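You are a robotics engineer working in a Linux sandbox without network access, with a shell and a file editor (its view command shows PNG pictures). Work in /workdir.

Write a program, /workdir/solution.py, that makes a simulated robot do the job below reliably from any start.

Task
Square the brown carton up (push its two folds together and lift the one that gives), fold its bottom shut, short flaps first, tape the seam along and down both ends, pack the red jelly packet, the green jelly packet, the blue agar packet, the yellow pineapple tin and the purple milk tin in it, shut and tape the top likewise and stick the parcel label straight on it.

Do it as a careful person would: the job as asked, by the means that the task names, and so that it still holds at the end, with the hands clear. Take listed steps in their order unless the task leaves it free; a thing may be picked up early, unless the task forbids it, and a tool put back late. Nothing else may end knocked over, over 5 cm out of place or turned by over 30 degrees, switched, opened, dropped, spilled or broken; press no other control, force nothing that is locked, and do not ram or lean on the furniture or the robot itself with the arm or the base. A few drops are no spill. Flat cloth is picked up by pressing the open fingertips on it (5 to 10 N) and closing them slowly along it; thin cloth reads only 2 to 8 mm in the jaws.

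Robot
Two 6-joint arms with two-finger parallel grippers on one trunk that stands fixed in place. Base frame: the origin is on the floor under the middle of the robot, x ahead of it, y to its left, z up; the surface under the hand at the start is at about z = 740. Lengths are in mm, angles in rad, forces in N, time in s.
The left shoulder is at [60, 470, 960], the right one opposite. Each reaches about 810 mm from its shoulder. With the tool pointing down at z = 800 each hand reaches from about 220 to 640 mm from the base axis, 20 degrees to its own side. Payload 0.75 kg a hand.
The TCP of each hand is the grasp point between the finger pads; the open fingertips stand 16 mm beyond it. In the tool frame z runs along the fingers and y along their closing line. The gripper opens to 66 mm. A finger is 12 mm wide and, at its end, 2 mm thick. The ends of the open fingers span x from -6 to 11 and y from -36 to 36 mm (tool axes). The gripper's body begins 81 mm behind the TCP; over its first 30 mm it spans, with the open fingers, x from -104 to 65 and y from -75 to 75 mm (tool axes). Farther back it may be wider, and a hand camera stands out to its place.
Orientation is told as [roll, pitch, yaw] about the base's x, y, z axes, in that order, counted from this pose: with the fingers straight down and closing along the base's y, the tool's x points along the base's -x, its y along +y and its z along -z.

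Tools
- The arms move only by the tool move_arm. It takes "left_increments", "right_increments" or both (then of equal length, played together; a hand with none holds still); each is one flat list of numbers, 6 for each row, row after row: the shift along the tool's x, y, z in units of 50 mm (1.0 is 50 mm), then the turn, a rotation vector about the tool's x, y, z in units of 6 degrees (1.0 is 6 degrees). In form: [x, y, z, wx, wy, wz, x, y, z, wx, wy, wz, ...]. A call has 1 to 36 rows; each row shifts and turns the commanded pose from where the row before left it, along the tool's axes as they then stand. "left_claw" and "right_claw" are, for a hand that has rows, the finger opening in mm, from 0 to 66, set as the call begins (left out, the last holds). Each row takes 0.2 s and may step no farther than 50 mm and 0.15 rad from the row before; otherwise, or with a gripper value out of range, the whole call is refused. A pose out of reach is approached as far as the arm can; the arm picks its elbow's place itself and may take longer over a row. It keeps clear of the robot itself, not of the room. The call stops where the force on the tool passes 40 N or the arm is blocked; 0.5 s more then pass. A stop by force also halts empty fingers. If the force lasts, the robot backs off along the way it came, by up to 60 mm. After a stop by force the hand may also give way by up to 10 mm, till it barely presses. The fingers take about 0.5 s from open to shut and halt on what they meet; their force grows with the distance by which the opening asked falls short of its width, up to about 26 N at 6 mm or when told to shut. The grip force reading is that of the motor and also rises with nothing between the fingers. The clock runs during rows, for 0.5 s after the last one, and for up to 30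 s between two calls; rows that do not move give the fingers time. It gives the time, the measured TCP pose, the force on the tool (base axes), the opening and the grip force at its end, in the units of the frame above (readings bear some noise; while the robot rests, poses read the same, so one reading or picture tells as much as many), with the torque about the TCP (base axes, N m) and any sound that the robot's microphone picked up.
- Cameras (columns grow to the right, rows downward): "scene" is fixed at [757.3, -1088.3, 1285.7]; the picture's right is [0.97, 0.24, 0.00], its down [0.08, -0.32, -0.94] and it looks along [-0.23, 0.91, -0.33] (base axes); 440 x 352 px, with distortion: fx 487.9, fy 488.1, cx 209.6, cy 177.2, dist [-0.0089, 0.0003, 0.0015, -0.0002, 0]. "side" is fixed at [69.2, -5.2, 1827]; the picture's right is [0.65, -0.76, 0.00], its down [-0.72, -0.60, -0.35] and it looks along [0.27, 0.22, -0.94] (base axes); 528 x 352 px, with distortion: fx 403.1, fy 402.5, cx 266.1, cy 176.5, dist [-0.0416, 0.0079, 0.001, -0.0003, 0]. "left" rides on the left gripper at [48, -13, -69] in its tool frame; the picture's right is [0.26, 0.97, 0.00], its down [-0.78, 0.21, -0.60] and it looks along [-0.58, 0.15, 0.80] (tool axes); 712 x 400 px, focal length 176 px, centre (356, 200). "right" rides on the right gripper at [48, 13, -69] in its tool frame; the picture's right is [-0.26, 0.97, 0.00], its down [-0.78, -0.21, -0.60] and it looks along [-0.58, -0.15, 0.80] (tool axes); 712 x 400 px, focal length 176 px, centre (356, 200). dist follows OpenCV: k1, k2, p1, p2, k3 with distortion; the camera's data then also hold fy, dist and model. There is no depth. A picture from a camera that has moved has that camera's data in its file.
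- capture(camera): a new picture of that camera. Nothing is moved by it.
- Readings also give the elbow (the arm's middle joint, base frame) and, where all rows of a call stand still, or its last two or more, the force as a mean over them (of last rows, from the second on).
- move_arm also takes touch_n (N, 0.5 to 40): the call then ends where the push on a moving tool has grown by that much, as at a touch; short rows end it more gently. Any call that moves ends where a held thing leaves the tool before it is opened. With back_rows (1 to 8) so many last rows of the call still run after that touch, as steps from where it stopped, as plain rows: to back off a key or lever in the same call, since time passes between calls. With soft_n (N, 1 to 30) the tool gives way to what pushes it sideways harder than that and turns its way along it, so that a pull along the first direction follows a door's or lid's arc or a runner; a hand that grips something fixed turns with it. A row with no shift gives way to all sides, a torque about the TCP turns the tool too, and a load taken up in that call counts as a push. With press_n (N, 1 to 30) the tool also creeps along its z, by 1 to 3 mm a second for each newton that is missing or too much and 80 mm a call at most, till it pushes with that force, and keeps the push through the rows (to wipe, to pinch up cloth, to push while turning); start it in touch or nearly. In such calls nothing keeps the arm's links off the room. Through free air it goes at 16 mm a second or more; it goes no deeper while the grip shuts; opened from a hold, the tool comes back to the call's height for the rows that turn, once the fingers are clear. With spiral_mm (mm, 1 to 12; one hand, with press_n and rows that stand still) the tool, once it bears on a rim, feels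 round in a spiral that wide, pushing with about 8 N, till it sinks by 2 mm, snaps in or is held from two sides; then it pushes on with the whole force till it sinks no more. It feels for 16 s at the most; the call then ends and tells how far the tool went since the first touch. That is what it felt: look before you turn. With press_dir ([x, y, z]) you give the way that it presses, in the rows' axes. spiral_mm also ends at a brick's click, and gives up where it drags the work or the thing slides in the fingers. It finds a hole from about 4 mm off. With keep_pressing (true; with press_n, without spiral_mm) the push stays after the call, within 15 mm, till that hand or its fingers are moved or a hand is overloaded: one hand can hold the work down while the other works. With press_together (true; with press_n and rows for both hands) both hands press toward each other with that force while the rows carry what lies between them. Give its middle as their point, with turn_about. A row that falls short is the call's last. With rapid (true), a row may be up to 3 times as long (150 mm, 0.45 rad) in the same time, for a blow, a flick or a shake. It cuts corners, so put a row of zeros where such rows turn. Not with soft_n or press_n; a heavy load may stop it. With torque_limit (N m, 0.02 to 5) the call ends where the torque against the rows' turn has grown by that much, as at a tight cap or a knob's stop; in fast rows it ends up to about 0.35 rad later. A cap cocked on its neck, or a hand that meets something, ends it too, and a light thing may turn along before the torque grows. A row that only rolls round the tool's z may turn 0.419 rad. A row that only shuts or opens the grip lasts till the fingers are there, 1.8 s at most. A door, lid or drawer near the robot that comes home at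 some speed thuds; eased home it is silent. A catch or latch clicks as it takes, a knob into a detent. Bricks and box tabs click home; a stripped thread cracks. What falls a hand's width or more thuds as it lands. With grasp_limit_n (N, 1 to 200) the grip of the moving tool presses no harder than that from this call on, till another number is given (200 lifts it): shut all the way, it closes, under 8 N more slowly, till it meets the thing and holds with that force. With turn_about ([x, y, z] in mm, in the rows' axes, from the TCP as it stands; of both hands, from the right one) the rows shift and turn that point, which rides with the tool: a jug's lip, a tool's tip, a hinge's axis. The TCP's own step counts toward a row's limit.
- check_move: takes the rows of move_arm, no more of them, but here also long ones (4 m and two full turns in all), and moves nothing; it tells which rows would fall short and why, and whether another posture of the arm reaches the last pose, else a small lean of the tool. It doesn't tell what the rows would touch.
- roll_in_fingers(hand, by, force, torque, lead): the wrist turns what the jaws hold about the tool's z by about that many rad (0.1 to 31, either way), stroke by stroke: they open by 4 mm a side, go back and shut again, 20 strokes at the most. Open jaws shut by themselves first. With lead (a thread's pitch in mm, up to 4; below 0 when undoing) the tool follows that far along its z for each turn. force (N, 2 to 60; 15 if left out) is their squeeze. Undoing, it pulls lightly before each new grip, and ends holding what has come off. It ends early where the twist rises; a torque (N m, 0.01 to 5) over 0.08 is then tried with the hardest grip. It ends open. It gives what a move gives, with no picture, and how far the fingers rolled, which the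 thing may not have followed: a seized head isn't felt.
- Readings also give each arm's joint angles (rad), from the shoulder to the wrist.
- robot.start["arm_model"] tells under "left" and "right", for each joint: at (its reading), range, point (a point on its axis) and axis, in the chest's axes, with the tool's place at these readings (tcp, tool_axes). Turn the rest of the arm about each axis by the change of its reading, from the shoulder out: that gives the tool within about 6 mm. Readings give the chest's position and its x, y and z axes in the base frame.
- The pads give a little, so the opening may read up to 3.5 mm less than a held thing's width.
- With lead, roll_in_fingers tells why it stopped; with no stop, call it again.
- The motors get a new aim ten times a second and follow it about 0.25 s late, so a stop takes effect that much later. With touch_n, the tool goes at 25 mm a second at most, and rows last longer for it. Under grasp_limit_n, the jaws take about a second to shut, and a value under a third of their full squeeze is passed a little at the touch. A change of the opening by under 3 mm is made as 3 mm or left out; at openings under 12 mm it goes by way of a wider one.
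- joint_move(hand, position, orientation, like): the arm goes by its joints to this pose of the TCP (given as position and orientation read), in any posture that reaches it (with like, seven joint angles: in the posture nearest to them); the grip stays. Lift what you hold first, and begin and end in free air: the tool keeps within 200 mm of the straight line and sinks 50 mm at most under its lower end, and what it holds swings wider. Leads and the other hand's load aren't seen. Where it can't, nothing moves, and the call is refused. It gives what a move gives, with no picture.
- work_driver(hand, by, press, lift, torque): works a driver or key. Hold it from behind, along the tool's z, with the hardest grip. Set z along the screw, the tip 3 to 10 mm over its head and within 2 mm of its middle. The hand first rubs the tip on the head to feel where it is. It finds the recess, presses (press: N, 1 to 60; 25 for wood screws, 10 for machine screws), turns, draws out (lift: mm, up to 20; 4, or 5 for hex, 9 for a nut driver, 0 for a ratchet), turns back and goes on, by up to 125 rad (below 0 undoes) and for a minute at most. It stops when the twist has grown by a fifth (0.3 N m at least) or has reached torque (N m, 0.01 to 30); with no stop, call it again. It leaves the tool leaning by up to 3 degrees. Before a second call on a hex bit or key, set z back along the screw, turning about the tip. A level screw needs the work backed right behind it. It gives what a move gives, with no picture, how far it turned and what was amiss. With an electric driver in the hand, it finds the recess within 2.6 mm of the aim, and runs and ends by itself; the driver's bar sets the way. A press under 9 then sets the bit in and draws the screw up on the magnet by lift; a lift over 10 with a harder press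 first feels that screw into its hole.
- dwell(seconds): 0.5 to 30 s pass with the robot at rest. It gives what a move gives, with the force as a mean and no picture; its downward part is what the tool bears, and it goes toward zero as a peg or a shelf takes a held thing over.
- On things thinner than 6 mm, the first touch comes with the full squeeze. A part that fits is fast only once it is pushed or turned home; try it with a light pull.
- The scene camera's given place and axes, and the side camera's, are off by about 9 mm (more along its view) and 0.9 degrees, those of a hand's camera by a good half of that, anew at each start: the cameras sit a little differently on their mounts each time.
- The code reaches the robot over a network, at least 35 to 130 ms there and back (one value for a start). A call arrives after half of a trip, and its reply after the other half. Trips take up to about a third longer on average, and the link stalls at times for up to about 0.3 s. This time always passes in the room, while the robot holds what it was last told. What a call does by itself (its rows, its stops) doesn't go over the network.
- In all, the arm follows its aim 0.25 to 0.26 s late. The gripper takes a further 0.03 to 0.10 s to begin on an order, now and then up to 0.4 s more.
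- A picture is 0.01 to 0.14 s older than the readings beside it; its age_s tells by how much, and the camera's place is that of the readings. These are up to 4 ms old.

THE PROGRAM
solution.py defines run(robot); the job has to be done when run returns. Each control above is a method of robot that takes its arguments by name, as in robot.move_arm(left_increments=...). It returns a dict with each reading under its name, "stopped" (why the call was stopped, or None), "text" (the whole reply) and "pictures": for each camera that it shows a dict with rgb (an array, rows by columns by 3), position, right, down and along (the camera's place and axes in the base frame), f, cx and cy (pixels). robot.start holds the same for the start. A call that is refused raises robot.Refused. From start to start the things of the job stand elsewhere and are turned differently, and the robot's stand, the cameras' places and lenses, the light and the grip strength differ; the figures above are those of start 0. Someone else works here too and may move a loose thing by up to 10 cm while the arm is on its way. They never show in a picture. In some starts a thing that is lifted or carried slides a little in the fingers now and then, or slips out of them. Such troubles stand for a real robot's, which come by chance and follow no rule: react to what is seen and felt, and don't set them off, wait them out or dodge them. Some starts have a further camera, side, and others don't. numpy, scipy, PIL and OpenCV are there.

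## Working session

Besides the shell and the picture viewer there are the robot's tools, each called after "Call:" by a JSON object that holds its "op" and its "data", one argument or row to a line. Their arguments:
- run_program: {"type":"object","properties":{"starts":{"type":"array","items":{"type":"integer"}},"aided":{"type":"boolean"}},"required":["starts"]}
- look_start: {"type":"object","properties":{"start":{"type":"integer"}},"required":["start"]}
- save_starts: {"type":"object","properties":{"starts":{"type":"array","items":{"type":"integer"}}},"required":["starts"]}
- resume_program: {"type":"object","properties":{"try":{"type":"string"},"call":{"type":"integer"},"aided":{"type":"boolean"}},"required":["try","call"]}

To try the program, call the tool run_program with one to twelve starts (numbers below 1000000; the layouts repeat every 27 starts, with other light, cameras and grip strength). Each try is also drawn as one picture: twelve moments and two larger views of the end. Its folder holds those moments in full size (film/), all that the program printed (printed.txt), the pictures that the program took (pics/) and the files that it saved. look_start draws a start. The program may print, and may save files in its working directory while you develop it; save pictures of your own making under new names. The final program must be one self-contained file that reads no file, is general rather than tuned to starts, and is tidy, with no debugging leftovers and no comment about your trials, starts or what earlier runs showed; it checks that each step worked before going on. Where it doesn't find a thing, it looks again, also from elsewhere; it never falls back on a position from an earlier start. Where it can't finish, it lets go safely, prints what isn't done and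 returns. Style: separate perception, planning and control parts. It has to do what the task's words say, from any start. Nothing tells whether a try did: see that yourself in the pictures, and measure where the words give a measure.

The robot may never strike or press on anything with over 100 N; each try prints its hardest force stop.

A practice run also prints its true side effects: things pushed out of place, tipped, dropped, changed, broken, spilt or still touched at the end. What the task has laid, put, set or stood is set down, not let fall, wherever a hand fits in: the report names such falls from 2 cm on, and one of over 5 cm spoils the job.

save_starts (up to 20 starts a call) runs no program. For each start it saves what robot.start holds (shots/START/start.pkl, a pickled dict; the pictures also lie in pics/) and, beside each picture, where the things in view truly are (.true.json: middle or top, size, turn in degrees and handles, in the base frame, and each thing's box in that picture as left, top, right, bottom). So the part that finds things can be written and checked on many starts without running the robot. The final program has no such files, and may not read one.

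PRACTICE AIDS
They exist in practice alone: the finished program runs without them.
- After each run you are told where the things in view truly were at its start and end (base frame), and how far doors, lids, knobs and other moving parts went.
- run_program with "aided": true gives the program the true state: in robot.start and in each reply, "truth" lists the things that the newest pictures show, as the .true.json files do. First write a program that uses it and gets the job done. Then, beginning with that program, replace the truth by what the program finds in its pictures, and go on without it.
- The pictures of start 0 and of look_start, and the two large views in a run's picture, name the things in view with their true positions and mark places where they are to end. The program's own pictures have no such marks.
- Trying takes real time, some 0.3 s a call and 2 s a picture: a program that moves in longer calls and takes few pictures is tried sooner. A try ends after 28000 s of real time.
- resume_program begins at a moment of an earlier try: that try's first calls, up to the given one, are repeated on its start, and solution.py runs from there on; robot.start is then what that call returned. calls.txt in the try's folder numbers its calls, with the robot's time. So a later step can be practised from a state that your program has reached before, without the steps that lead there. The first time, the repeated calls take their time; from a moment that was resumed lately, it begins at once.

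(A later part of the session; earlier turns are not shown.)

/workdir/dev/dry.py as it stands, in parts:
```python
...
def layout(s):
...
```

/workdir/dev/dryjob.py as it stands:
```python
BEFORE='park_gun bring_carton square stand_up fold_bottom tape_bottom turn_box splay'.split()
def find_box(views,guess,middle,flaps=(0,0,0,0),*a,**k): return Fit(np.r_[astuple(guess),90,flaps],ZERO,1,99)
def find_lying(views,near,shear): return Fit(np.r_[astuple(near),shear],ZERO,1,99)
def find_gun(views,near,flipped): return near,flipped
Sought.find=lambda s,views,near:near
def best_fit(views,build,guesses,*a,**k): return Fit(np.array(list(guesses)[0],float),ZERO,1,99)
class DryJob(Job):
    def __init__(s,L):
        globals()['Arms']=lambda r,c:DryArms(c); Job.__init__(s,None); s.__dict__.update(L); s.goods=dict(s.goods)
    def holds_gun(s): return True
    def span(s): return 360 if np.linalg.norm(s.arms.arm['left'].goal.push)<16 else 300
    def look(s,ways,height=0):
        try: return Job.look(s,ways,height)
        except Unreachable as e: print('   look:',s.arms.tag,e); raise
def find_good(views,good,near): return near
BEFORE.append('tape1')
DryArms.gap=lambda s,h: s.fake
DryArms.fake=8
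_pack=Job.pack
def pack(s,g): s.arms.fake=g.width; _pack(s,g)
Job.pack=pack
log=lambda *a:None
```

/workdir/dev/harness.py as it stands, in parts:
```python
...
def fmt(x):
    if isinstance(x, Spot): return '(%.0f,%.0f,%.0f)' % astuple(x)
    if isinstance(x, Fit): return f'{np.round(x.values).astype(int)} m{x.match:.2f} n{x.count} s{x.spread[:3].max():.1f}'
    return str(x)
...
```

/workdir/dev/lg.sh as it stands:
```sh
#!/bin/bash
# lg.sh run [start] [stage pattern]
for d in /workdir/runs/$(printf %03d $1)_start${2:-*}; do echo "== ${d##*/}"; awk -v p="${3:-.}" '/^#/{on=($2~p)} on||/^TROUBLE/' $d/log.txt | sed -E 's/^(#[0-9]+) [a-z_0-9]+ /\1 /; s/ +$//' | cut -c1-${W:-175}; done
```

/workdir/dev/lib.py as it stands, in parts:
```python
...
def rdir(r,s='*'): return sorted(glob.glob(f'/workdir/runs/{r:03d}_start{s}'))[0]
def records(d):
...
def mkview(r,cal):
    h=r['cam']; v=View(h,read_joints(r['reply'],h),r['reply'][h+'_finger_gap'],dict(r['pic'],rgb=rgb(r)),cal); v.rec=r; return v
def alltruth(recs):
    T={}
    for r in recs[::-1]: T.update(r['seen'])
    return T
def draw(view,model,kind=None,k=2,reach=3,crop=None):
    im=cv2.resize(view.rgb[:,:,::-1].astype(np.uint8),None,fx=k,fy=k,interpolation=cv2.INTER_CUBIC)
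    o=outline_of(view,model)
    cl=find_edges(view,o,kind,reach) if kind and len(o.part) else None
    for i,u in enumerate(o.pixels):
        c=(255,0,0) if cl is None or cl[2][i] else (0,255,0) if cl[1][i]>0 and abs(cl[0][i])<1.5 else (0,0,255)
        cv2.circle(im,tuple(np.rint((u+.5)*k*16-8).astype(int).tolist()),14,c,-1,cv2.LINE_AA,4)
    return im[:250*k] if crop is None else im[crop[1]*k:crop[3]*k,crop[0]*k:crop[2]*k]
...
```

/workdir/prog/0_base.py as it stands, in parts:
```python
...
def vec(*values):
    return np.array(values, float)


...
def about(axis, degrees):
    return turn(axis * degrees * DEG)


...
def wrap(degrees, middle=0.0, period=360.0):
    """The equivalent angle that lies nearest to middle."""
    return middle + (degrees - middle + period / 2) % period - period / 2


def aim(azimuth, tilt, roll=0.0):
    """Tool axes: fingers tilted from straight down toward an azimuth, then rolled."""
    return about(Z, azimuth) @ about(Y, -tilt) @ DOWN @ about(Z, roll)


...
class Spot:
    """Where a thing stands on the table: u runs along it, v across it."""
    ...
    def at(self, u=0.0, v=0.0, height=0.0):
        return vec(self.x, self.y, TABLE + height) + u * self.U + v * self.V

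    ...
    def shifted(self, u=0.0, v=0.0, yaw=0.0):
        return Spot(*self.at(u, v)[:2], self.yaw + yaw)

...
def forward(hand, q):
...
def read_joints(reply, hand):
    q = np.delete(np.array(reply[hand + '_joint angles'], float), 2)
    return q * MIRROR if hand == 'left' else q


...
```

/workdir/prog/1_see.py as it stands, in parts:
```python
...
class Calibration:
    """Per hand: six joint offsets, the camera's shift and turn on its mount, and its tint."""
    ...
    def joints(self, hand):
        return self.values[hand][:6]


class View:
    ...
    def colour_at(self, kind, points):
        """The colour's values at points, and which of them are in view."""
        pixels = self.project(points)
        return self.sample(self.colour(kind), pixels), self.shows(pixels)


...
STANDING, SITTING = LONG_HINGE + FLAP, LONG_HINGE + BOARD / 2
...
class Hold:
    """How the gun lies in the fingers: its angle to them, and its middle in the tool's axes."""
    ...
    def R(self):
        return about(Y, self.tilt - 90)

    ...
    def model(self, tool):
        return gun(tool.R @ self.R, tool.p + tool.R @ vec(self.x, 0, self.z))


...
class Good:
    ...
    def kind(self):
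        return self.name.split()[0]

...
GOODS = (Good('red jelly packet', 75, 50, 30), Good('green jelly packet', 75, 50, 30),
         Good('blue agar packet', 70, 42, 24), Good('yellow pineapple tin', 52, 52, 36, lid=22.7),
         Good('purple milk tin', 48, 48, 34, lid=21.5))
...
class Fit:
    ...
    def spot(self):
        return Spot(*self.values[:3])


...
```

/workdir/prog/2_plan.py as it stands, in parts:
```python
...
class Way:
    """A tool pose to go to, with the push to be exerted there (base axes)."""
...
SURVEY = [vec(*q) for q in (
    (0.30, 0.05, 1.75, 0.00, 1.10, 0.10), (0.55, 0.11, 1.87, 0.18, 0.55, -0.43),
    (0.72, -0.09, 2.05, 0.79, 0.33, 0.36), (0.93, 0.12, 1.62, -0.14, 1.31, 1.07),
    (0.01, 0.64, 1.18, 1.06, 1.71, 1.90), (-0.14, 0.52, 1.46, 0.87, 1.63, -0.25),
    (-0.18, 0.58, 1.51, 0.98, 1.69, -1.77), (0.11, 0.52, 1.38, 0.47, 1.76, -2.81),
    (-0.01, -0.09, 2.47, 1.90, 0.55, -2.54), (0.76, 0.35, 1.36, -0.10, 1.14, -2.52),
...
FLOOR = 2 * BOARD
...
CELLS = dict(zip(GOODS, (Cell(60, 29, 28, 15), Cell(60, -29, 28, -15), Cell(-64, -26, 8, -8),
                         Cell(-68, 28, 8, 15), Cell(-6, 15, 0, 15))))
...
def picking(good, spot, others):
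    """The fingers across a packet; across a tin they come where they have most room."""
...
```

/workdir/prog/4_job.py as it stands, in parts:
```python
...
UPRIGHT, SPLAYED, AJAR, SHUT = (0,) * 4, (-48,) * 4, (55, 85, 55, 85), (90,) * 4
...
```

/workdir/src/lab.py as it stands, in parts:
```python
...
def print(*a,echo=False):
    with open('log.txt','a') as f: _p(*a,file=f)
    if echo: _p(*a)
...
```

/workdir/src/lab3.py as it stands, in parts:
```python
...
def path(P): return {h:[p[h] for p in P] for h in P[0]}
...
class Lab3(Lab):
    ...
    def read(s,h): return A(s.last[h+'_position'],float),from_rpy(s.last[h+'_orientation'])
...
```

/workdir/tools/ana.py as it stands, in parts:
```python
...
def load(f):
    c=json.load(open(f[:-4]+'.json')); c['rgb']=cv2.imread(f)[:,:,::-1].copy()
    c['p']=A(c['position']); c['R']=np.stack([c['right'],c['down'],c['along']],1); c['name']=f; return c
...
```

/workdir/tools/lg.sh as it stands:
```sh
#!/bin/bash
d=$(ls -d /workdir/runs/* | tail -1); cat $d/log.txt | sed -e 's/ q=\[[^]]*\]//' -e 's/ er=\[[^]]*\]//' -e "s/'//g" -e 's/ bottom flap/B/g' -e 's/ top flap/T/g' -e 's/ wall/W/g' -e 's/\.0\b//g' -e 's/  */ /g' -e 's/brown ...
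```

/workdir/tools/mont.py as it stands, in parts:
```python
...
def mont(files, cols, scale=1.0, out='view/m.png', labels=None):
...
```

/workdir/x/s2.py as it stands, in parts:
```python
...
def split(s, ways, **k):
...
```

```bash
cd /workdir && grep -h -n "stopped" runs/096_start100/calls.txt | head; grep -n "" runs/096_start100/calls.txt | sed -n 190,196p | cut -c1-400; ls runs/096_start100 runs/096_start100/pics | head -80; cat > /tmp/a.py <<'E'
exec(open('/workdir/dev/lib.py').read())
d=rdir(96,100); R=records(d)
for r in R[-8:]: print(r['n'],r['cam'],r['file'])
T=alltruth(R)
for n,t in T.items():
    if 'centre' in t: print(n,t['centre'],t.get('yaw'),t.get('size'))
E
python3 /tmp/a.py; cat tools/mont.py
```

```text
190:190 455.4 s move_arm
191:191 455.6 s capture
192:192 457.1 s move_arm
193:193 458.9 s move_arm
194:194 460.4 s move_arm
195:195 463.9 s move_arm
196:196 464.8 s joint_move
runs/096_start100:
after_fold_bottom.pkl
after_park_gun.pkl
after_square.pkl
after_stand_up.pkl
after_survey.pkl
after_tape1.pkl
after_turn_box.pkl
calls.txt
film
film.png
log.txt
pics
printed.txt
solution.py
views.pkl

runs/096_start100/pics:
000_left.json
000_left.png
000_right.json
000_right.png
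000_scene.json
000_scene.png
000_side.json
000_side.png
004_left.json
004_left.png
005_right.json
005_right.png
008_left.json
008_left.png
009_right.json
009_right.png
011_left.json
011_left.png
012_right.json
012_right.png
015_left.json
015_left.png
016_right.json
016_right.png
018_left.json
018_left.png
019_right.json
019_right.png
022_left.json
022_left.png
023_right.json
023_right.png
025_left.json
025_left.png
026_right.json
026_right.png
029_left.json
029_left.png
030_right.json
030_right.png
032_left.json
032_left.png
033_right.json
033_right.png
036_left.json
036_left.png
037_right.json
037_right.png
040_left.json
040_left.png
041_right.json
041_right.png
045_right.json
045_right.png
060_right.json
060_right.png
065_left.json
065_left.png
066_right.json
066_right.png
074_left.json
074_left.png
176 left /workdir/runs/096_start100/pics/214_left.png
177 right /workdir/runs/096_start100/pics/215_right.png
180 left /workdir/runs/096_start100/pics/218_left.png
188 left /workdir/runs/096_start100/pics/227_left.png
191 left /workdir/runs/096_start100/pics/230_left.png
199 left /workdir/runs/096_start100/pics/238_left.png
207 left /workdir/runs/096_start100/pics/247_left.png
214 scene /workdir/runs/096_start100/pics/254_scene.png
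brown carton [451.0, 76.0, 742.0] -104.0 [210.0, 91.0, 4.0]
red jelly packet [333.0, 326.0, 755.0] -85.0 [75.0, 50.0, 30.0]
green jelly packet [413.0, 301.0, 755.0] -93.0 [75.0, 50.0, 30.0]
blue agar packet [392.0, 436.0, 752.0] -84.0 [70.0, 42.0, 24.0]
yellow pineapple tin [299.0, 446.0, 758.0] -85.0 [52.0, 52.0, 36.0]
purple milk tin [395.0, -381.0, 757.0] -87.0 [48.0, 48.0, 34.0]
parcel label [514.0, 364.0, 815.0] -79.0 [76.0, 114.0, 0.0]
brown carton left top flap [536.0, 87.0, 748.0] None None
label feeder [539.0, 369.0, 777.0] -79.0 [120.0, 118.0, 75.0]
brown carton front top flap [474.0, -33.0, 871.0] None None
brown carton left wall [458.0, 106.0, 748.0] None None
red tape gun [460.0, -265.0, 769.0] 10.0 [307.0, 125.0, 58.0]
brown carton left bottom flap [380.0, 125.0, 748.0] None None
brown carton right top flap [486.0, -117.0, 744.0] None None
brown carton front bottom flap [369.0, 96.0, 742.0] None None
brown carton right wall [408.0, -99.0, 744.0] None None
brown carton back top flap [496.0, -89.0, 751.0] None None
brown carton back wall [415.0, -69.0, 751.0] None None
brown carton right bottom flap [330.0, -79.0, 744.0] None None
brown carton back bottom flap [334.0, -49.0, 751.0] None None
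import sys, numpy as np, cv2
def mont(files, cols, scale=1.0, out='view/m.png', labels=None):
    ims=[cv2.imread(f) if isinstance(f,str) else f for f in files]
    ims=[cv2.resize(i,None,fx=scale,fy=scale,interpolation=cv2.INTER_CUBIC if scale>1 else cv2.INTER_AREA) for i in ims]
    h=max(i.shape[0] for i in ims); w=max(i.shape[1] for i in ims)
    rows=(len(ims)+cols-1)//cols
    M=np.zeros((rows*h,cols*w,3),np.uint8)
    for k,i in enumerate(ims):
        r,c=divmod(k,cols); M[r*h:r*h+i.shape[0],c*w:c*w+i.shape[1]]=i
        lab=labels[k] if labels else (files[k].split('/')[-1] if isinstance(files[k],str) else str(k))
        cv2.putText(M,lab,(c*w+3,r*h+12),cv2.FONT_HERSHEY_SIMPLEX,0.42,(0,255,255),1)
    cv2.imwrite(out,M)
if __name__=='__main__':
    mont(sys.argv[4:],int(sys.argv[2]),float(sys.argv[3]),sys.argv[1])
```

```bash
cd /workdir && python3 tools/mont.py view/m.png 2 1.0 runs/096_start100/pics/230_left.png runs/096_start100/pics/254_scene.png runs/096_start100/pics/000_left.png runs/096_start100/pics/000_scene.png; cat runs/096_start100/printed.txt | tail -20 | cut -c1-600; ls runs/096_start100/film
```

```text
survey 36; park_gun 50; square 76; stand_up 89; fold_bottom 108; tape1 146; turn_box 168; TROUBLE fill Trouble('the green jelly packet cannot be packed')
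00_0s.png
01_28s.png
02_61s.png
03_81s.png
04_104s.png
05_137s.png
06_176s.png
07_225s.png
08_283s.png
09_336s.png
10_421s.png
11_490s.png
```

View /workdir/view/m.png

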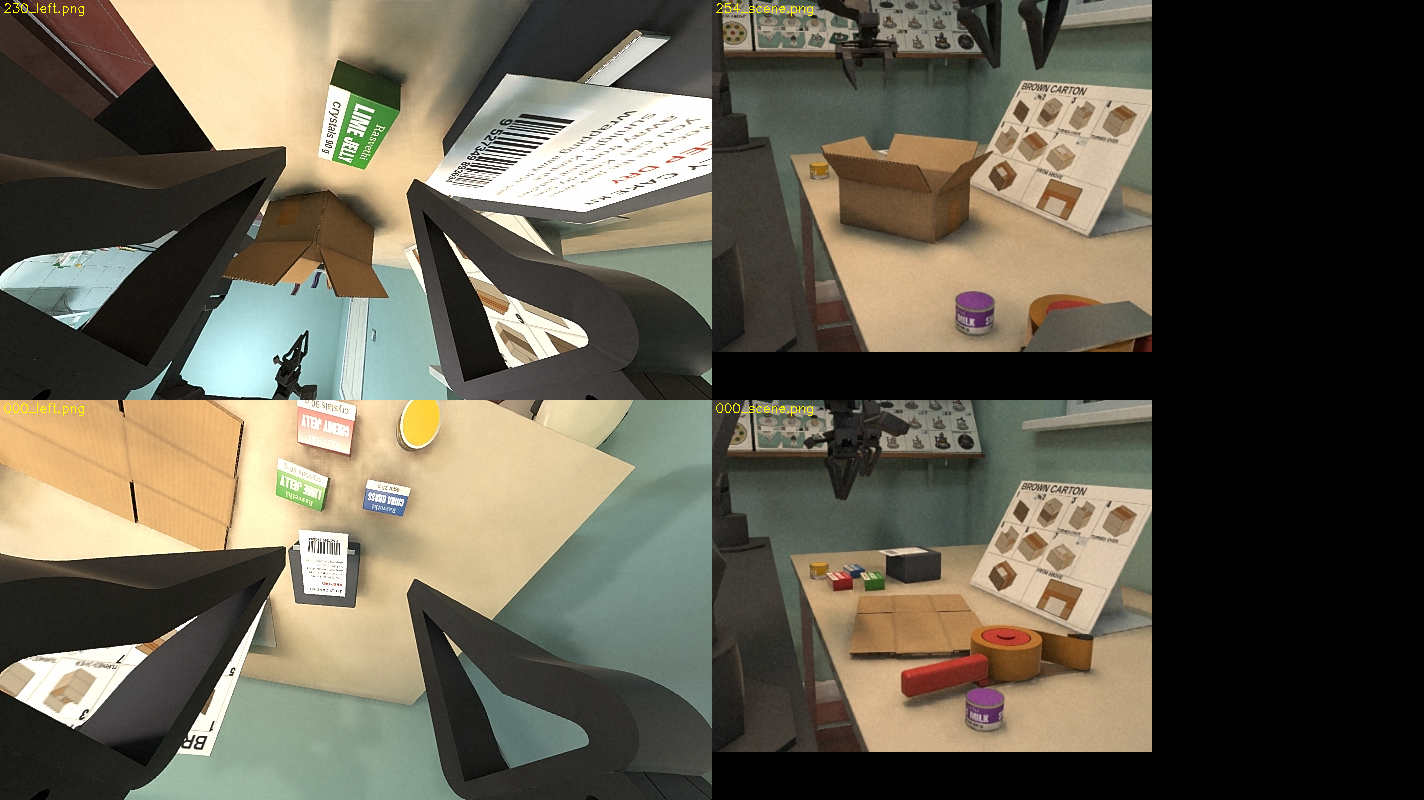

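```bash
cd /workdir && cat > /tmp/a.py <<'E'
import sys; sys.argv=['x']
src=open('/workdir/dev/dry.py').read().split("if __name__")[0]; exec(src)
def hull2(g):
    zs=np.arange(16,-82,-6.); t=np.interp(-zs,(-16,0,20,40,81),(2,8,20,28,42)); w=np.interp(-zs,(-16,81),(6,22))
    f=[(x*ww,y*(g/2+tt*k),z) for x in(-1,1) for y in(-1,1) for k in (0,1) for z,tt,ww in zip(zs,t,w)]
    return np.array(f+[(x,y,z) for x in(-30,0,30) for y in(-75,0,75) for z in(-81,-110)]+[(-104,y,z) for y in(-30,30) for z in(-85,-130)]+[(65,y,z) for y in(-30,30) for z in(-62,-110)],float)
H0=hull2(66)
def boxd(H,S,half,top): d=np.abs((H-S.at())@about(Z,S.yaw)-[0,0,top/2])-[*half,top/2]; return (np.linalg.norm(np.maximum(d,0),axis=1)+np.minimum(d.max(1),0)).min()
for s in range(27):
    L=layout(s); lab=L['label']; out=[]
    for i,g in enumerate(GOODS):
        S=L['goods'][g]
        if not g.lid: S=replace(S,yaw=wrap(S.yaw,-90,180))
        rest=[(o,L['goods'][o]) for o in GOODS[i+1:]]
        def clr(w):
            H=H0@w.R.T+w.p
            return min(boxd(H,lab.shifted(u=25),(59,60),75),boxd(H,lab,(57,38),75)), min([99]+[boxd(H,So,(o.length/2,o.width/2),o.height) for o,So in rest])
        w=picking(g,S,[x for _,x in rest]); a=clr(w)
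        txt='%s(%d,%d,%d) %d/%d'%(g.kind[0],S.x,S.y,S.yaw,*a)
        if min(a)<10 and not g.lid: txt+=' FLIP %d/%d'%clr(Way(w.p,aim(S.yaw+180,CELLS[g].tilt)))
        out.append(txt)
    print(s,fmt(lab) if 'fmt' in globals() else '(%d,%d,%d)'%astuple(lab),' '.join(out))
E
python3 /tmp/a.py
```

```text
0 (558,443,-19) r(320,434,-92) 105/19 g(415,393,-104) 4/33 FLIP 41/79 b(442,517,-71) 32/27 y(337,554,0) 122/99 p(399,-297,0) 617/99
1 (529,343,-7) r(325,339,-96) 72/17 g(415,306,-100) -12/29 FLIP 11/56 b(400,415,-94) 18/0 FLIP 12/0 y(330,453,0) 102/99 p(373,-392,0) 611/99
2 (514,410,-1) r(325,335,-70) 73/12 g(404,353,-93) -11/33 FLIP 15/85 b(434,491,-98) 2/35 FLIP -9/33 y(319,475,0) 78/99 p(364,-342,0) 624/99
3 (641,482,-17) r(360,413,-109) 124/13 g(450,412,-94) 48/29 b(478,533,-89) 47/23 y(376,523,0) 140/99 p(443,-298,0) 668/99
4 (577,294,-20) r(306,181,-79) 144/16 g(397,225,-103) 29/29 b(428,332,-68) 40/33 y(312,337,0) 139/99 p(370,-501,0) 683/99
5 (560,298,-14) r(342,278,-88) 88/1 FLIP 86/1 g(411,265,-89) 21/29 b(434,377,-83) 30/23 y(330,401,0) 124/99 p(351,-435,0) 625/99
6 (555,304,24) r(348,277,-92) 66/0 FLIP 88/0 g(415,260,-90) 6/36 FLIP 33/93 b(434,402,-75) 47/37 y(314,392,0) 124/99 p(379,-428,0) 608/99
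7 (583,287,-15) r(299,198,-99) 136/27 g(414,221,-92) 31/29 b(407,323,-88) 54/9 FLIP 45/9 y(320,332,0) 140/99 p(369,-496,0) 675/99
8 (529,260,19) r(329,239,-96) 56/9 FLIP 83/16 g(412,267,-89) -5/33 FLIP -4/65 b(386,404,-104) 73/30 y(304,352,0) 113/99 p(383,-430,0) 559/99
9 (526,297,-11) r(331,286,-94) 66/8 FLIP 66/8 g(411,271,-94) -8/29 FLIP 1/52 b(436,370,-93) 3/36 FLIP 0/34 y(321,373,0) 93/99 p(376,-450,0) 624/99
10 (574,285,-22) r(349,211,-87) 87/21 g(462,190,-93) 4/30 FLIP 46/77 b(470,316,-99) -9/25 FLIP -12/23 y(366,337,0) 93/99 p(429,-482,0) 633/99
11 (529,473,-13) r(332,435,-93) 64/8 FLIP 73/5 g(410,397,-83) 0/40 FLIP 25/99 b(422,554,-107) 3/26 FLIP 1/22 y(318,554,0) 101/99 p(383,-297,0) 646/99
12 (596,315,-25) r(393,280,-98) 59/1 FLIP 84/3 g(465,260,-90) 0/29 FLIP 24/62 b(460,370,-89) 26/11 y(370,399,0) 119/99 p(435,-427,0) 611/99
13 (538,421,2) r(330,400,-103) 63/9 FLIP 90/14 g(414,395,-94) -2/29 FLIP 6/72 b(437,513,-77) 37/16 y(344,551,0) 108/99 p(359,-288,0) 587/99
14 (626,399,-9) r(356,375,-89) 139/17 g(440,334,-95) 47/21 b(464,470,-95) 46/-2 FLIP 43/-2 y(394,461,0) 113/99 p(453,-332,0) 612/99
15 (524,481,-18) r(324,436,-102) 52/16 g(408,388,-86) 1/38 FLIP 43/99 b(427,555,-81) 18/10 y(338,532,0) 74/99 p(359,-303,0) 661/99
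16 (538,374,15) r(325,286,-85) 87/12 g(406,284,-99) 10/44 b(422,434,-120) 0/42 FLIP 10/36 y(304,443,0) 110/99 p(347,-398,0) 650/99
17 (531,457,14) r(298,417,-104) 83/16 g(392,399,-89) 12/24 b(416,523,-105) 10/4 FLIP 0/2 y(336,528,0) 81/99 p(347,-293,0) 627/99
18 (577,463,14) r(362,437,-110) 60/9 FLIP 109/18 g(448,412,-86) 5/29 FLIP 19/62 b(477,529,-67) 26/43 y(351,531,0) 103/99 p(423,-285,0) 617/99
19 (514,364,11) r(333,326,-85) 50/12 g(413,301,-93) -14/31 FLIP 13/83 b(392,436,-84) 20/13 y(299,446,0) 100/99 p(395,-381,0) 608/99
20 (553,422,-10) r(341,387,-102) 69/2 FLIP 92/6 g(415,360,-90) 8/29 FLIP 34/65 b(426,471,-73) 17/29 y(315,492,0) 121/99 p(403,-343,0) 641/99
21 (536,391,-17) r(339,282,-77) 74/9 FLIP 98/12 g(414,330,-87) -4/25 FLIP 19/43 b(436,435,-93) -9/23 FLIP -11/21 y(335,407,0) 78/99 p(362,-395,0) 667/99
22 (568,245,13) r(324,194,-108) 95/7 FLIP 139/14 g(403,228,-87) 35/29 b(424,354,-99) 50/35 y(310,335,0) 138/99 p(398,-493,0) 611/99
23 (567,344,1) r(303,331,-79) 141/17 g(401,318,-86) 40/17 b(438,423,-76) 38/18 y(339,431,0) 112/99 p(405,-395,0) 613/99
24 (555,366,24) r(298,365,-86) 121/21 g(409,339,-87) 15/29 b(414,461,-93) 45/-1 FLIP 28/-1 y(344,492,0) 118/99 p(356,-336,0) 587/99
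25 (558,215,-7) r(308,233,-90) 126/17 g(408,226,-99) 21/29 b(388,338,-81) 86/0 FLIP 66/1 y(314,324,0) 136/99 p(371,-487,0) 586/99
26 (550,277,-29) r(331,269,-101) 77/6 FLIP 91/7 g(411,234,-80) 17/39 b(408,384,-123) 49/13 y(322,401,0) 136/99 p(372,-446,0) 594/99
```

```bash
cd /workdir && cat > /tmp/b.py <<'E'
exec(open('/tmp/a.py').read().split('for s in range(27)')[0])
for s in range(27):
    L=layout(s); lab=L['label']; out=[]
    for i,g in enumerate(GOODS[:3]):
        S=L['goods'][g]; S=replace(S,yaw=wrap(S.yaw,-90,180))
        rest=[(o,L['goods'][o]) for o in GOODS[i+1:]]
        H0=hull2(g.width+11)
        def clr(w):
            H=H0@w.R.T+w.p
            return min(boxd(H,lab.shifted(u=25),(59,60),75),boxd(H,lab,(57,38),75)), min([99]+[boxd(H,So,(o.length/2,o.width/2),o.height) for o,So in rest])
        txt=g.kind[0]
        for lean in (0,10,20):
            w=Way(S.at(height=g.height-1),about(S.U,lean)@aim(S.yaw,CELLS[g].tilt))
            txt+=' %3d/%-2d'%clr(w)
        out.append(txt)
    print('%2d'%s,' | '.join(out))
E
python3 /tmp/b.py
```

```text
 0 r 105/19 121/23 130/25 | g   4/33  14/35  25/33 | b  33/31  37/23  43/16
 1 r  72/17  85/12 100/8  | g  -9/29  -3/23   4/17 | b  23/2   34/-3  43/-7
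 2 r  75/14  87/16  97/16 | g  -9/33  -2/32   5/28 | b   2/41   5/33  13/22
 3 r 124/15 136/11 150/5  | g  48/29  62/23  78/18 | b  48/28  65/21  75/12
 4 r 144/18 157/21 171/22 | g  29/29  43/34  59/21 | b  42/39  54/30  62/19
 5 r  89/1  103/5  113/6  | g  23/29  35/33  42/30 | b  32/29  40/21  48/11
 6 r  67/1   80/4   92/5  | g   8/36  20/39  32/42 | b  47/43  53/33  62/22
 7 r 136/27 148/25 162/24 | g  32/29  46/23  58/18 | b  55/14  74/8   84/1 
 8 r  56/11  70/11  84/5  | g  -4/33   4/29  11/20 | b  73/30  88/29  98/29
 9 r  66/10  80/11  91/5  | g  -5/29   1/34   9/21 | b   9/42  13/33  14/22
10 r  87/21 100/25 115/28 | g   4/30  13/26  20/23 | b  -5/31   4/23  13/14
11 r  64/11  78/12  87/7  | g   0/40   7/44  18/49 | b   8/32  19/24  29/14
12 r  60/2   73/7   85/5  | g   0/29   9/25  20/20 | b  31/18  43/10  52/2 
13 r  63/12  76/17  92/22 | g   0/29   9/34  19/38 | b  37/20  38/13  42/7 
14 r 139/17 156/22 166/25 | g  47/21  61/16  75/12 | b  49/2   66/-1  76/-7
15 r  52/17  66/12  81/7  | g   3/38  13/36  24/34 | b  19/16  19/10  23/5 
16 r  87/15 100/18 115/18 | g  11/44  25/41  37/39 | b   4/47  15/39  26/29
17 r  83/18  95/23 109/26 | g  12/24  28/20  39/18 | b  15/10  22/3   30/-1
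18 r  60/11  73/11  87/5  | g   6/29  19/34  29/30 | b  26/48  26/38  26/26
19 r  50/14  64/15  78/12 | g -12/31  -4/25   2/20 | b  23/19  33/12  42/3 
20 r  69/4   83/9   98/5  | g  10/29  20/34  30/36 | b  20/34  30/25  39/15
21 r  74/10  87/15 103/16 | g  -3/25   3/18  14/13 | b  -5/29   4/21  13/12
22 r  95/8  106/14 120/19 | g  37/29  47/31  57/26 | b  50/40  66/32  75/22
23 r 141/17 157/22 167/26 | g  40/17  54/12  65/6  | b  41/24  49/16  53/7 
24 r 122/21 139/25 147/29 | g  18/29  26/31  35/29 | b  46/1   57/-3  65/-7
25 r 126/17 141/18 152/17 | g  23/29  36/23  46/17 | b  86/3   99/-2 109/-4
26 r  77/7   92/9  102/12 | g  19/39  24/41  31/44 | b  51/18  68/12  79/4 
```

```bash
cd /workdir && cat > /tmp/c.py <<'E'
exec(open('/workdir/dev/lib.py').read())
ims=[]
for s in (112,122,106):
    d=rdir(96,s); R=[r for r in records(d) if r['tag'] in('fill','fold_top')]
    i=[k for k,r in enumerate(R) if r['tag']=='fold_top'][0]
    for r in (R[i-1],R[i]):
        ims.append(cv2.imread(r['file'])[:260,150:560])
        print(s,r['n'],[(n.split()[0],t['centre'],t['yaw'],t['tilt']) for n,t in r['seen'].items() if 'tin' in n or 'packet' in n])
mont(ims,2,1.5)
E
python3 /tmp/c.py; dev/lg.sh 96 112 fill | tail -14;  dev/lg.sh 96 106 fill | tail -48
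```

```text
112 231 [('red', [464.0, -3.0, 762.0], -50.0, 0), ('green', [410.0, -46.0, 762.0], -50.0, 0), ('blue', [337.0, 48.0, 759.0], -51.0, 0), ('yellow', [385.0, 86.0, 765.0], -62.0, 0), ('purple', [405.0, 42.0, 769.0], -127.0, 83)]
112 233 [('red', [464.0, -3.0, 762.0], -50.0, 0), ('green', [410.0, -46.0, 762.0], -50.0, 0), ('blue', [337.0, 48.0, 759.0], -51.0, 0), ('yellow', [385.0, 86.0, 765.0], -62.0, 0), ('purple', [405.0, 42.0, 769.0], -127.0, 83)]
122 250 [('red', [458.0, -12.0, 762.0], -48.0, 0), ('green', [399.0, -53.0, 762.0], -49.0, 0), ('blue', [328.0, 44.0, 759.0], -50.0, 0), ('yellow', [373.0, 81.0, 765.0], -77.0, 0), ('purple', [394.0, 34.0, 770.0], -126.0, 84)]
122 252 [('red', [458.0, -12.0, 762.0], -48.0, 0), ('green', [399.0, -53.0, 762.0], -49.0, 0), ('blue', [328.0, 44.0, 759.0], -50.0, 0), ('yellow', [373.0, 81.0, 765.0], -77.0, 0), ('purple', [394.0, 34.0, 770.0], -126.0, 84)]
106 252 [('red', [472.0, -11.0, 762.0], -51.0, 0), ('green', [415.0, -55.0, 762.0], -51.0, 0), ('blue', [342.0, 42.0, 759.0], -49.0, 0), ('yellow', [388.0, 79.0, 765.0], -46.0, 0), ('purple', [409.0, 35.0, 767.0], -129.0, 90)]
106 254 [('red', [472.0, -11.0, 762.0], -51.0, 0), ('green', [415.0, -55.0, 762.0], -51.0, 0), ('blue', [342.0, 42.0, 759.0], -49.0, 0), ('yellow', [388.0, 79.0, 765.0], -46.0, 0), ('purple', [409.0, 35.0, 767.0], -129.0, 90)]
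#217 l [384 81 791] e[0 2 0] F[0 1 6] g51/8
#218 l [384 80 791] e[0 1 0] F[0 -1 7] g58/0
#219 l [382 79 929] e[-1 0 -1] F[1 -2 -4] g58/0
#221 l [420 379 1063] e[0 1 -3] F[8 -3 3] g58/0
#222 r [366 -504 857] e[0 -2 -1] F[2 1 3] g66/0
   fit purple [ 367 -502    0] m1.00 n36 s10.0
#224 r [368 -504 818] e[1 -2 0] F[2 0 2] g66/0
#225 r [367 -504 774] e[0 -2 1] F[2 -1 3] g66/0
#226 r [365 -505 772] e[-3 -3 -1] F[0 -1 4] g47/8
#227 r [414 21 839] e[1 -1 1] F[1 1 3] g47/8
#228 r [409 28 795] e[-4 5 7] F[0 2 8] g47/7
#229 r [409 26 792] e[-4 4 4] F[-3 -2 8] g54/0
#230 r [413 22 931] e[0 -1 1] F[-1 -2 -4] g54/0
DONE fill 231 [462.0, 70.0, 787.0] y-51 t90 sh 87 b:90,90,90,90 t:-36,-40,-42,-38
   fit green [403 228 -99] m0.84 n92 s0.5
#202 l [400 229 813] e[-3 1 -1] F[-6 2 2] g66/0
#203 l [401 229 767] e[-2 0 -2] F[0 1 4] g66/0
#204 l [401 229 767] e[-2 1 -2] F[-3 2 4] g50/9
#205 l [425 -53 836] e[-2 -2 1] F[0 -1 2] g50/8
#206 l [425 -54 788] e[-2 -3 3] F[-3 3 6] g50/8
#207 l [424 -53 784] e[-3 -2 -1] F[-1 1 3] g56/0
#208 l [427 -50 931] e[0 1 1] F[2 -2 -5] g56/0
#210 r [421 -377 1068] e[1 1 3] F[2 0 -1] g66/0
#211 l [380 350 846] e[-1 -2 -1] F[0 0 3] g66/0
   fit blue [383 341 -80] m0.79 n62 s0.6
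#213 l [382 340 808] e[0 0 0] F[1 0 4] g66/0
#214 l [380 340 762] e[-2 0 -1] F[1 1 3] g66/0
#215 l [380 341 760] e[-3 0 -3] F[1 0 6] g41/11
#216 l [384 340 855] e[37 296 30] F[0 0 0] g7/0  STOP stopped in row 5 (left hand): the held thing left the tool; the commanded pose is now the measured one
#217 l [383 340 855] e[0 0 0] F[0 0 0] g66/0 | r [420 -377 1069] e[0 0 0] F[1 0 2] g66/0
#218 l [383 340 996] e[0 0 -4] F[0 -1 -4] g66/0 | r [420 -377 1069] e[0 0 0] F[2 0 2] g66/0
#221 l [381 353 848] e[0 1 0] F[0 0 4] g66/0
   fit blue [377 341 -80] m0.84 n61 s0.6
#223 l [376 341 808] e[-1 0 0] F[1 0 3] g66/0
#224 l [376 340 763] e[-1 -1 0] F[1 -1 3] g66/0
#225 l [375 341 761] e[-2 0 -2] F[0 0 3] g41/10
#226 l [344 42 826] e[-3 -2 0] F[0 -1 3] g41/10
#227 l [348 41 780] e[1 -3 4] F[1 -1 8] g41/10
#228 l [347 41 778] e[0 -3 3] F[2 -3 6] g48/0
#229 l [347 44 930] e[1 0 0] F[1 -1 -5] g48/0
#231 r [419 -378 1065] e[0 0 -1] F[0 0 4] g66/0
#232 l [305 337 857] e[-1 -1 -2] F[1 -1 4] g66/0
   fit yellow [305 326   0] m1.00 n36 s10.0
#234 l [305 326 820] e[0 0 0] F[1 -1 3] g66/0
#235 l [305 326 774] e[0 0 -1] F[3 0 3] g66/0
#236 l [303 327 773] e[-2 1 -2] F[-1 1 4] g51/8
#237 l [380 77 840] e[0 -1 -1] F[2 -1 3] g51/8
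#238 l [380 76 792] e[0 -2 1] F[2 -1 4] g51/8
#239 l [381 77 791] e[0 -1 0] F[0 -2 5] g58/0
#240 l [380 77 930] e[0 -1 0] F[0 -1 -4] g58/0
#242 l [421 378 1063] e[2 -1 -3] F[8 -3 2] g58/0
#243 r [371 -484 858] e[-1 0 0] F[1 -1 3] g66/0
   fit purple [ 373 -483    0] m1.00 n36 s10.0
#245 r [371 -484 818] e[-2 -1 0] F[2 0 3] g66/0
#246 r [371 -484 772] e[-1 0 -1] F[1 0 3] g66/0
#247 r [370 -484 771] e[-3 0 -2] F[0 0 3] g47/9
#248 r [410 22 839] e[-1 0 1] F[1 0 2] g47/9
#249 r [408 25 792] e[-3 3 3] F[0 2 5] g47/8
#250 r [408 26 792] e[-3 3 3] F[3 6 7] g54/0
#251 r [409 24 928] e[-2 1 -2] F[1 2 -4] g54/0
DONE fill 252 [461.0, 65.0, 787.0] y-50 t90 sh 87 b:90,90,90,90 t:-37,-40,-42,-38
TROUBLE fold_top Stopped('stopped in row 6 (right hand): the force on the tool passed its limit at 40 N (the readings are from after the stop); the commanded pose is now the m
```

View /workdir/view/m.png

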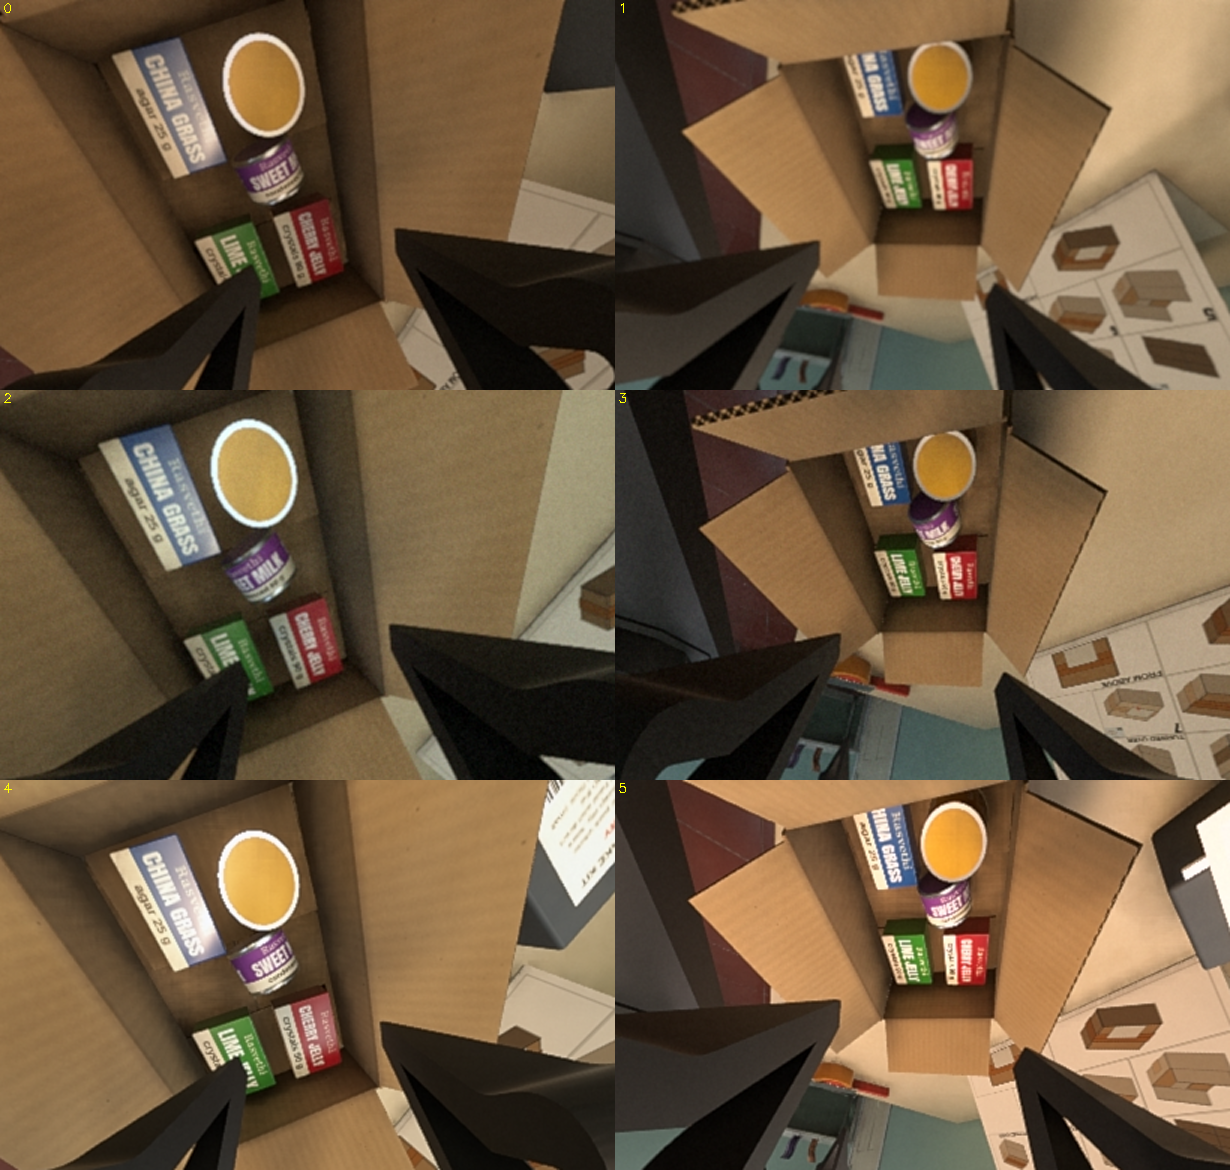

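```bash
cd /workdir && cat >> dev/lib.py <<'E'
def calof(d):
    cal=Calibration(); cal.__dict__.update(pickle.load(open(d+'/after_survey.pkl','rb'))['cal']); return cal
def jobof(d,stage): return pickle.load(open(f'{d}/after_{stage}.pkl','rb'))['job']
E
cat > /tmp/c.py <<'E'
exec(open('/workdir/dev/lib.py').read())
ims=[]
for s in (100,106,112,117,122,128):
    d=rdir(96,s); R=records(d); cal=calof(d)
    for tag in ('tape1','tape2'):
        rs=[r for r in R if r['tag']==tag]
        if not rs: continue
        r=[r for r in rs if r['cam']=='left'][0]; v=mkview(r,cal)
        tool=forward('right',read_joints(r['reply'],'right')+cal.joints('right'))
        f=best_fit([v],lambda x:Hold(*x).model(tool),[(53,51,41)],(8,10,10),'gun',(16,10,6,4,3),0.3)
        t=r['seen'].get('red tape gun')
        print(s,tag,f and (f.values,f.spread,round(f.match,2),f.count), f and Hold(*f.values).roller, t and (tool.R.T@(vec(*t['centre'])-tool.p)), r['reply']['right_finger_gap'])
        if f and len(ims)<4: ims.append(draw(v,Hold(*f.values).model(tool),'gun',crop=(200,20,520,220)))
print(Hold(53,51,41).roller)
mont(ims,2,1)
E
python3 /tmp/c.py
```

```text
100 tape1 (array([51.03, 47.88, 39.96]), array([0.4 , 0.81, 0.69]), np.float64(0.92), 105) [157.49 -33.   128.64] [44.41 13.51 45.3 ] 21.7
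106 tape1 (array([51.91, 46.02, 38.19]), array([0.41, 0.79, 0.71]), np.float64(0.86), 89) [157.   -33.   125.18] [49.55 15.52 38.9 ] 21.9
112 tape1 (array([52.17, 45.13, 38.18]), array([0.49, 0.83, 0.73]), np.float64(0.86), 96) [156.5  -33.   124.65] [46.71 16.27 44.34] 21.8
112 tape2 (array([52.9 , 43.02, 41.06]), array([0.43, 0.79, 0.71]), np.float64(0.84), 94) [155.47 -33.   126.12] [44.35 16.11 46.76] 21.8
117 tape1 (array([51.81, 45.81, 40.2 ]), array([0.34, 0.81, 0.68]), np.float64(0.9), 101) [156.63 -33.   127.38] [47.15 20.97 44.9 ] 21.7
122 tape1 (array([53.64, 48.08, 39.62]), array([0.58, 0.99, 0.88]), np.float64(0.75), 78) [161.63 -33.   123.22] [50.17 26.95 39.82] 21.8
122 tape2 (array([53.15, 49.38, 40.13]), array([0.48, 0.92, 0.82]), np.float64(0.88), 91) [162.21 -33.   124.68] [51.95 26.57 39.44] 21.8
128 tape1 (array([51.8 , 46.93, 37.5 ]), array([0.42, 0.83, 0.72]), np.float64(0.9), 94) [157.73 -33.   124.7 ] [48.88 15.87 39.6 ] 21.8
[163.61 -33.   125.86]
```

View /workdir/view/m.png

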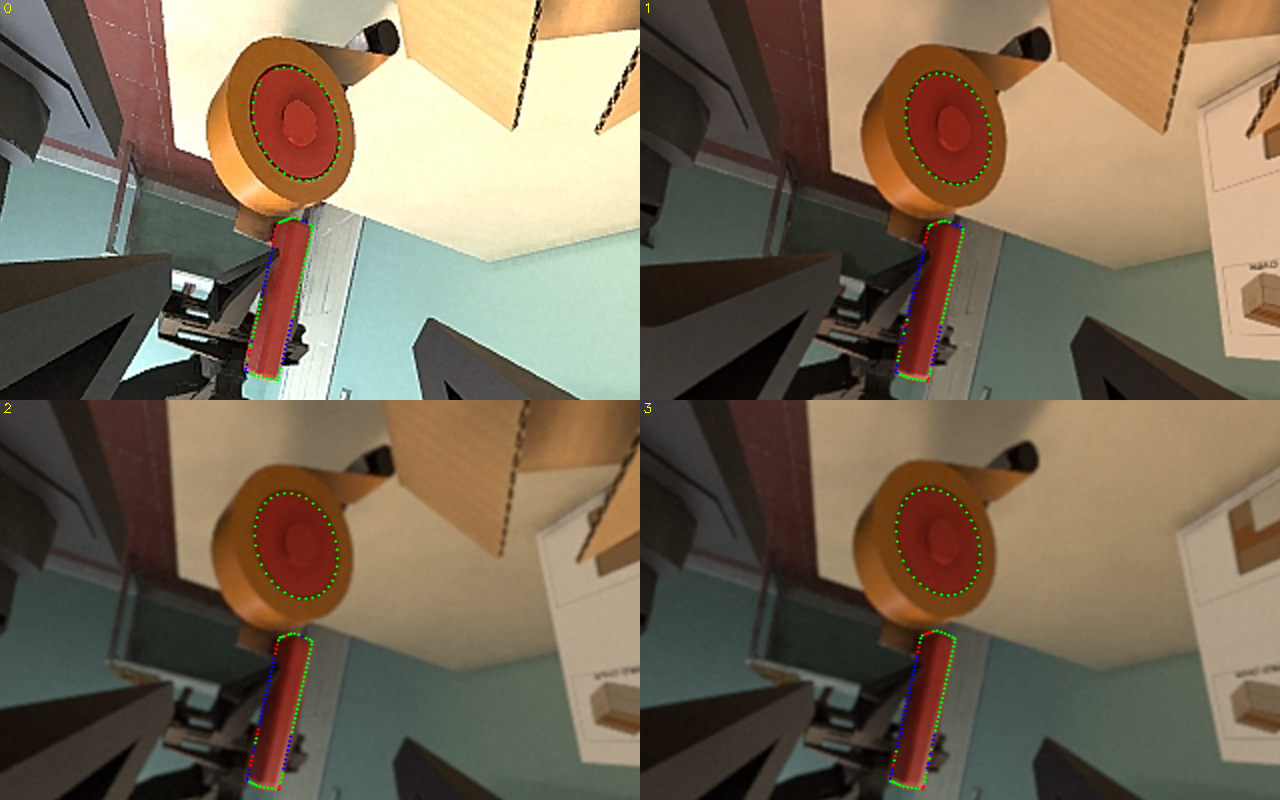

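```bash
cd /workdir && cat > /tmp/c.py <<'E'
exec(open('/workdir/dev/lib.py').read())
import os
for d in sorted(glob.glob('/workdir/runs/0[89]*')):
    if not os.path.exists(d+'/views.pkl') or '096' in d: continue
    R=records(d); fs=glob.glob(d+'/after_*.pkl')
    if not fs: continue
    cal=Calibration(); cal.__dict__.update(pickle.load(open(fs[0],'rb'))['cal'])
    for tag in ('tape1','tape2','tape','tape_bottom'):
        rs=[r for r in R if r['tag']==tag and r['cam']=='left']
        if not rs: continue
        r=rs[0]; v=mkview(r,cal)
        tool=forward('right',read_joints(r['reply'],'right')+cal.joints('right'))
        f=best_fit([v],lambda x:Hold(*x).model(tool),[(53,51,41)],(8,10,10),'gun',(16,10,6,4,3),0.3)
        t=r['seen'].get('red tape gun')
        print(d[-12:],tag,f and (f.values,round(f.match,2),f.count), f and Hold(*f.values).roller, t and (tool.R.T@(vec(*t['centre'])-tool.p)))
for s in (106,112,117,122,128):
    d=rdir(96,s); R=records(d); cal=calof(d)
    rs=[r for r in R if r['tag']=='fold_top'][:2]; r0=[r for r in R if r['tag']=='fill'][:2]
    for q in (r0,rs):
      for r in q:
        v=mkview(r,cal); b=find_box([v],Spot(403,15,-50),SITTING,SPLAYED); 
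        t=r['seen']['brown carton']; S=Spot(*t['centre'][:2],t['yaw']).shifted(v=-76.5)
        ar=[]
        for g in GOODS:
            P=np.array([b.spot.at(u,w,FLOOR+g.height) for u in range(-100,101,4) for w in range(-70,71,4)]); val,sh=v.colour_at(g.kind,P); ar.append(int(16*(val[sh]>.5).sum()))
        print(s,r['tag'],r['cam'],b.values[:3],'true',np.round(astuple(S),0),round(b.match,2),ar)
print([np.round(forward('right',q).p) for q in SURVEY])
E
python3 /tmp/c.py
```

```text
/094_start42 tape1 (array([51.97, 46.31, 41.18]), np.float64(0.81), 89) [157.38 -33.   128.04] [52.1  18.49 38.13]
/095_start42 tape2 (array([51.57, 46.8 , 41.44]), np.float64(0.81), 90) [157.25 -33.   129.09] [52.15 19.91 38.53]
106 fill left [406.7   10.28 -49.37] true [408.  11. -50.] 0.97 [0, 0, 0, 16, 0]
106 fill right [406.86  12.26 -49.57] true [408.  11. -50.] 0.91 [0, 0, 0, 16, 0]
106 fold_top left [400.32  15.8  -49.67] true [402.  16. -50.] 0.94 [2432, 2160, 1408, 2160, 1088]
106 fold_top right [400.19  17.57 -49.87] true [402.  16. -50.] 0.92 [2464, 2288, 2016, 2240, 960]
112 fill left [409.04  10.57 -50.41] true [406.  17. -50.] 0.98 [0, 0, 0, 0, 0]
112 fill right [409.18  12.22 -50.79] true [406.  17. -50.] 0.91 [0, 0, 0, 0, 0]
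112 fold_top left [404.1   16.67 -51.95] true [403.  22. -51.] 0.94 [2496, 1968, 880, 2240, 1200]
112 fold_top right [404.06  17.85 -52.07] true [403.  22. -51.] 0.94 [2512, 2336, 1712, 2496, 928]
117 fill left [407.82   3.86 -49.87] true [401.  11. -50.] 0.96 [0, 0, 0, 0, 0]
117 fill right [407.64   6.28 -50.19] true [401.  11. -50.] 0.94 [0, 0, 0, 0, 0]
117 fold_top left [400.64   8.86 -50.3 ] true [395.  16. -50.] 0.97 [2368, 2496, 1344, 1952, 1248]
117 fold_top right [400.35  11.38 -50.53] true [395.  16. -50.] 0.91 [2592, 2304, 1680, 2320, 880]
122 fill left [409.69   8.12 -49.87] true [397.  12. -50.] 0.95 [0, 0, 0, 288, 0]
122 fill right [409.69  10.98 -50.1 ] true [397.  12. -50.] 0.93 [0, 0, 0, 176, 0]
122 fold_top left [403.45  12.56 -50.02] true [390.  16. -50.] 0.96 [2272, 2336, 960, 2784, 1440]
122 fold_top right [403.49  15.18 -50.16] true [390.  16. -50.] 0.9 [2592, 2112, 1696, 2240, 928]
128 fill left [416.03  18.06 -48.62] true [415.  21. -48.] 0.94 [0, 0, 0, 16, 0]
128 fill right [416.05  19.59 -48.68] true [415.  21. -48.] 0.91 [0, 0, 0, 0, 0]
128 fold_top left [410.43  22.09 -49.17] true [409.  25. -49.] 0.95 [2576, 2912, 1280, 1824, 1008]
128 fold_top right [410.47  23.01 -49.44] true [409.  25. -49.] 0.86 [2784, 2608, 1840, 2288, 864]
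[array([ 456., -348.,  995.]), array([ 462., -202.,  970.]), array([ 381., -127., 1036.]), array([ 326., -158., 1003.]), array([ 525., -293., 1004.]), array([ 491., -377.,  958.]), array([ 482., -379.,  945.]), array([ 440., -339.,  940.]), array([ 442., -375.,  947.]), array([ 445., -129.,  989.]), array([ 484., -315.,  993.])]
```

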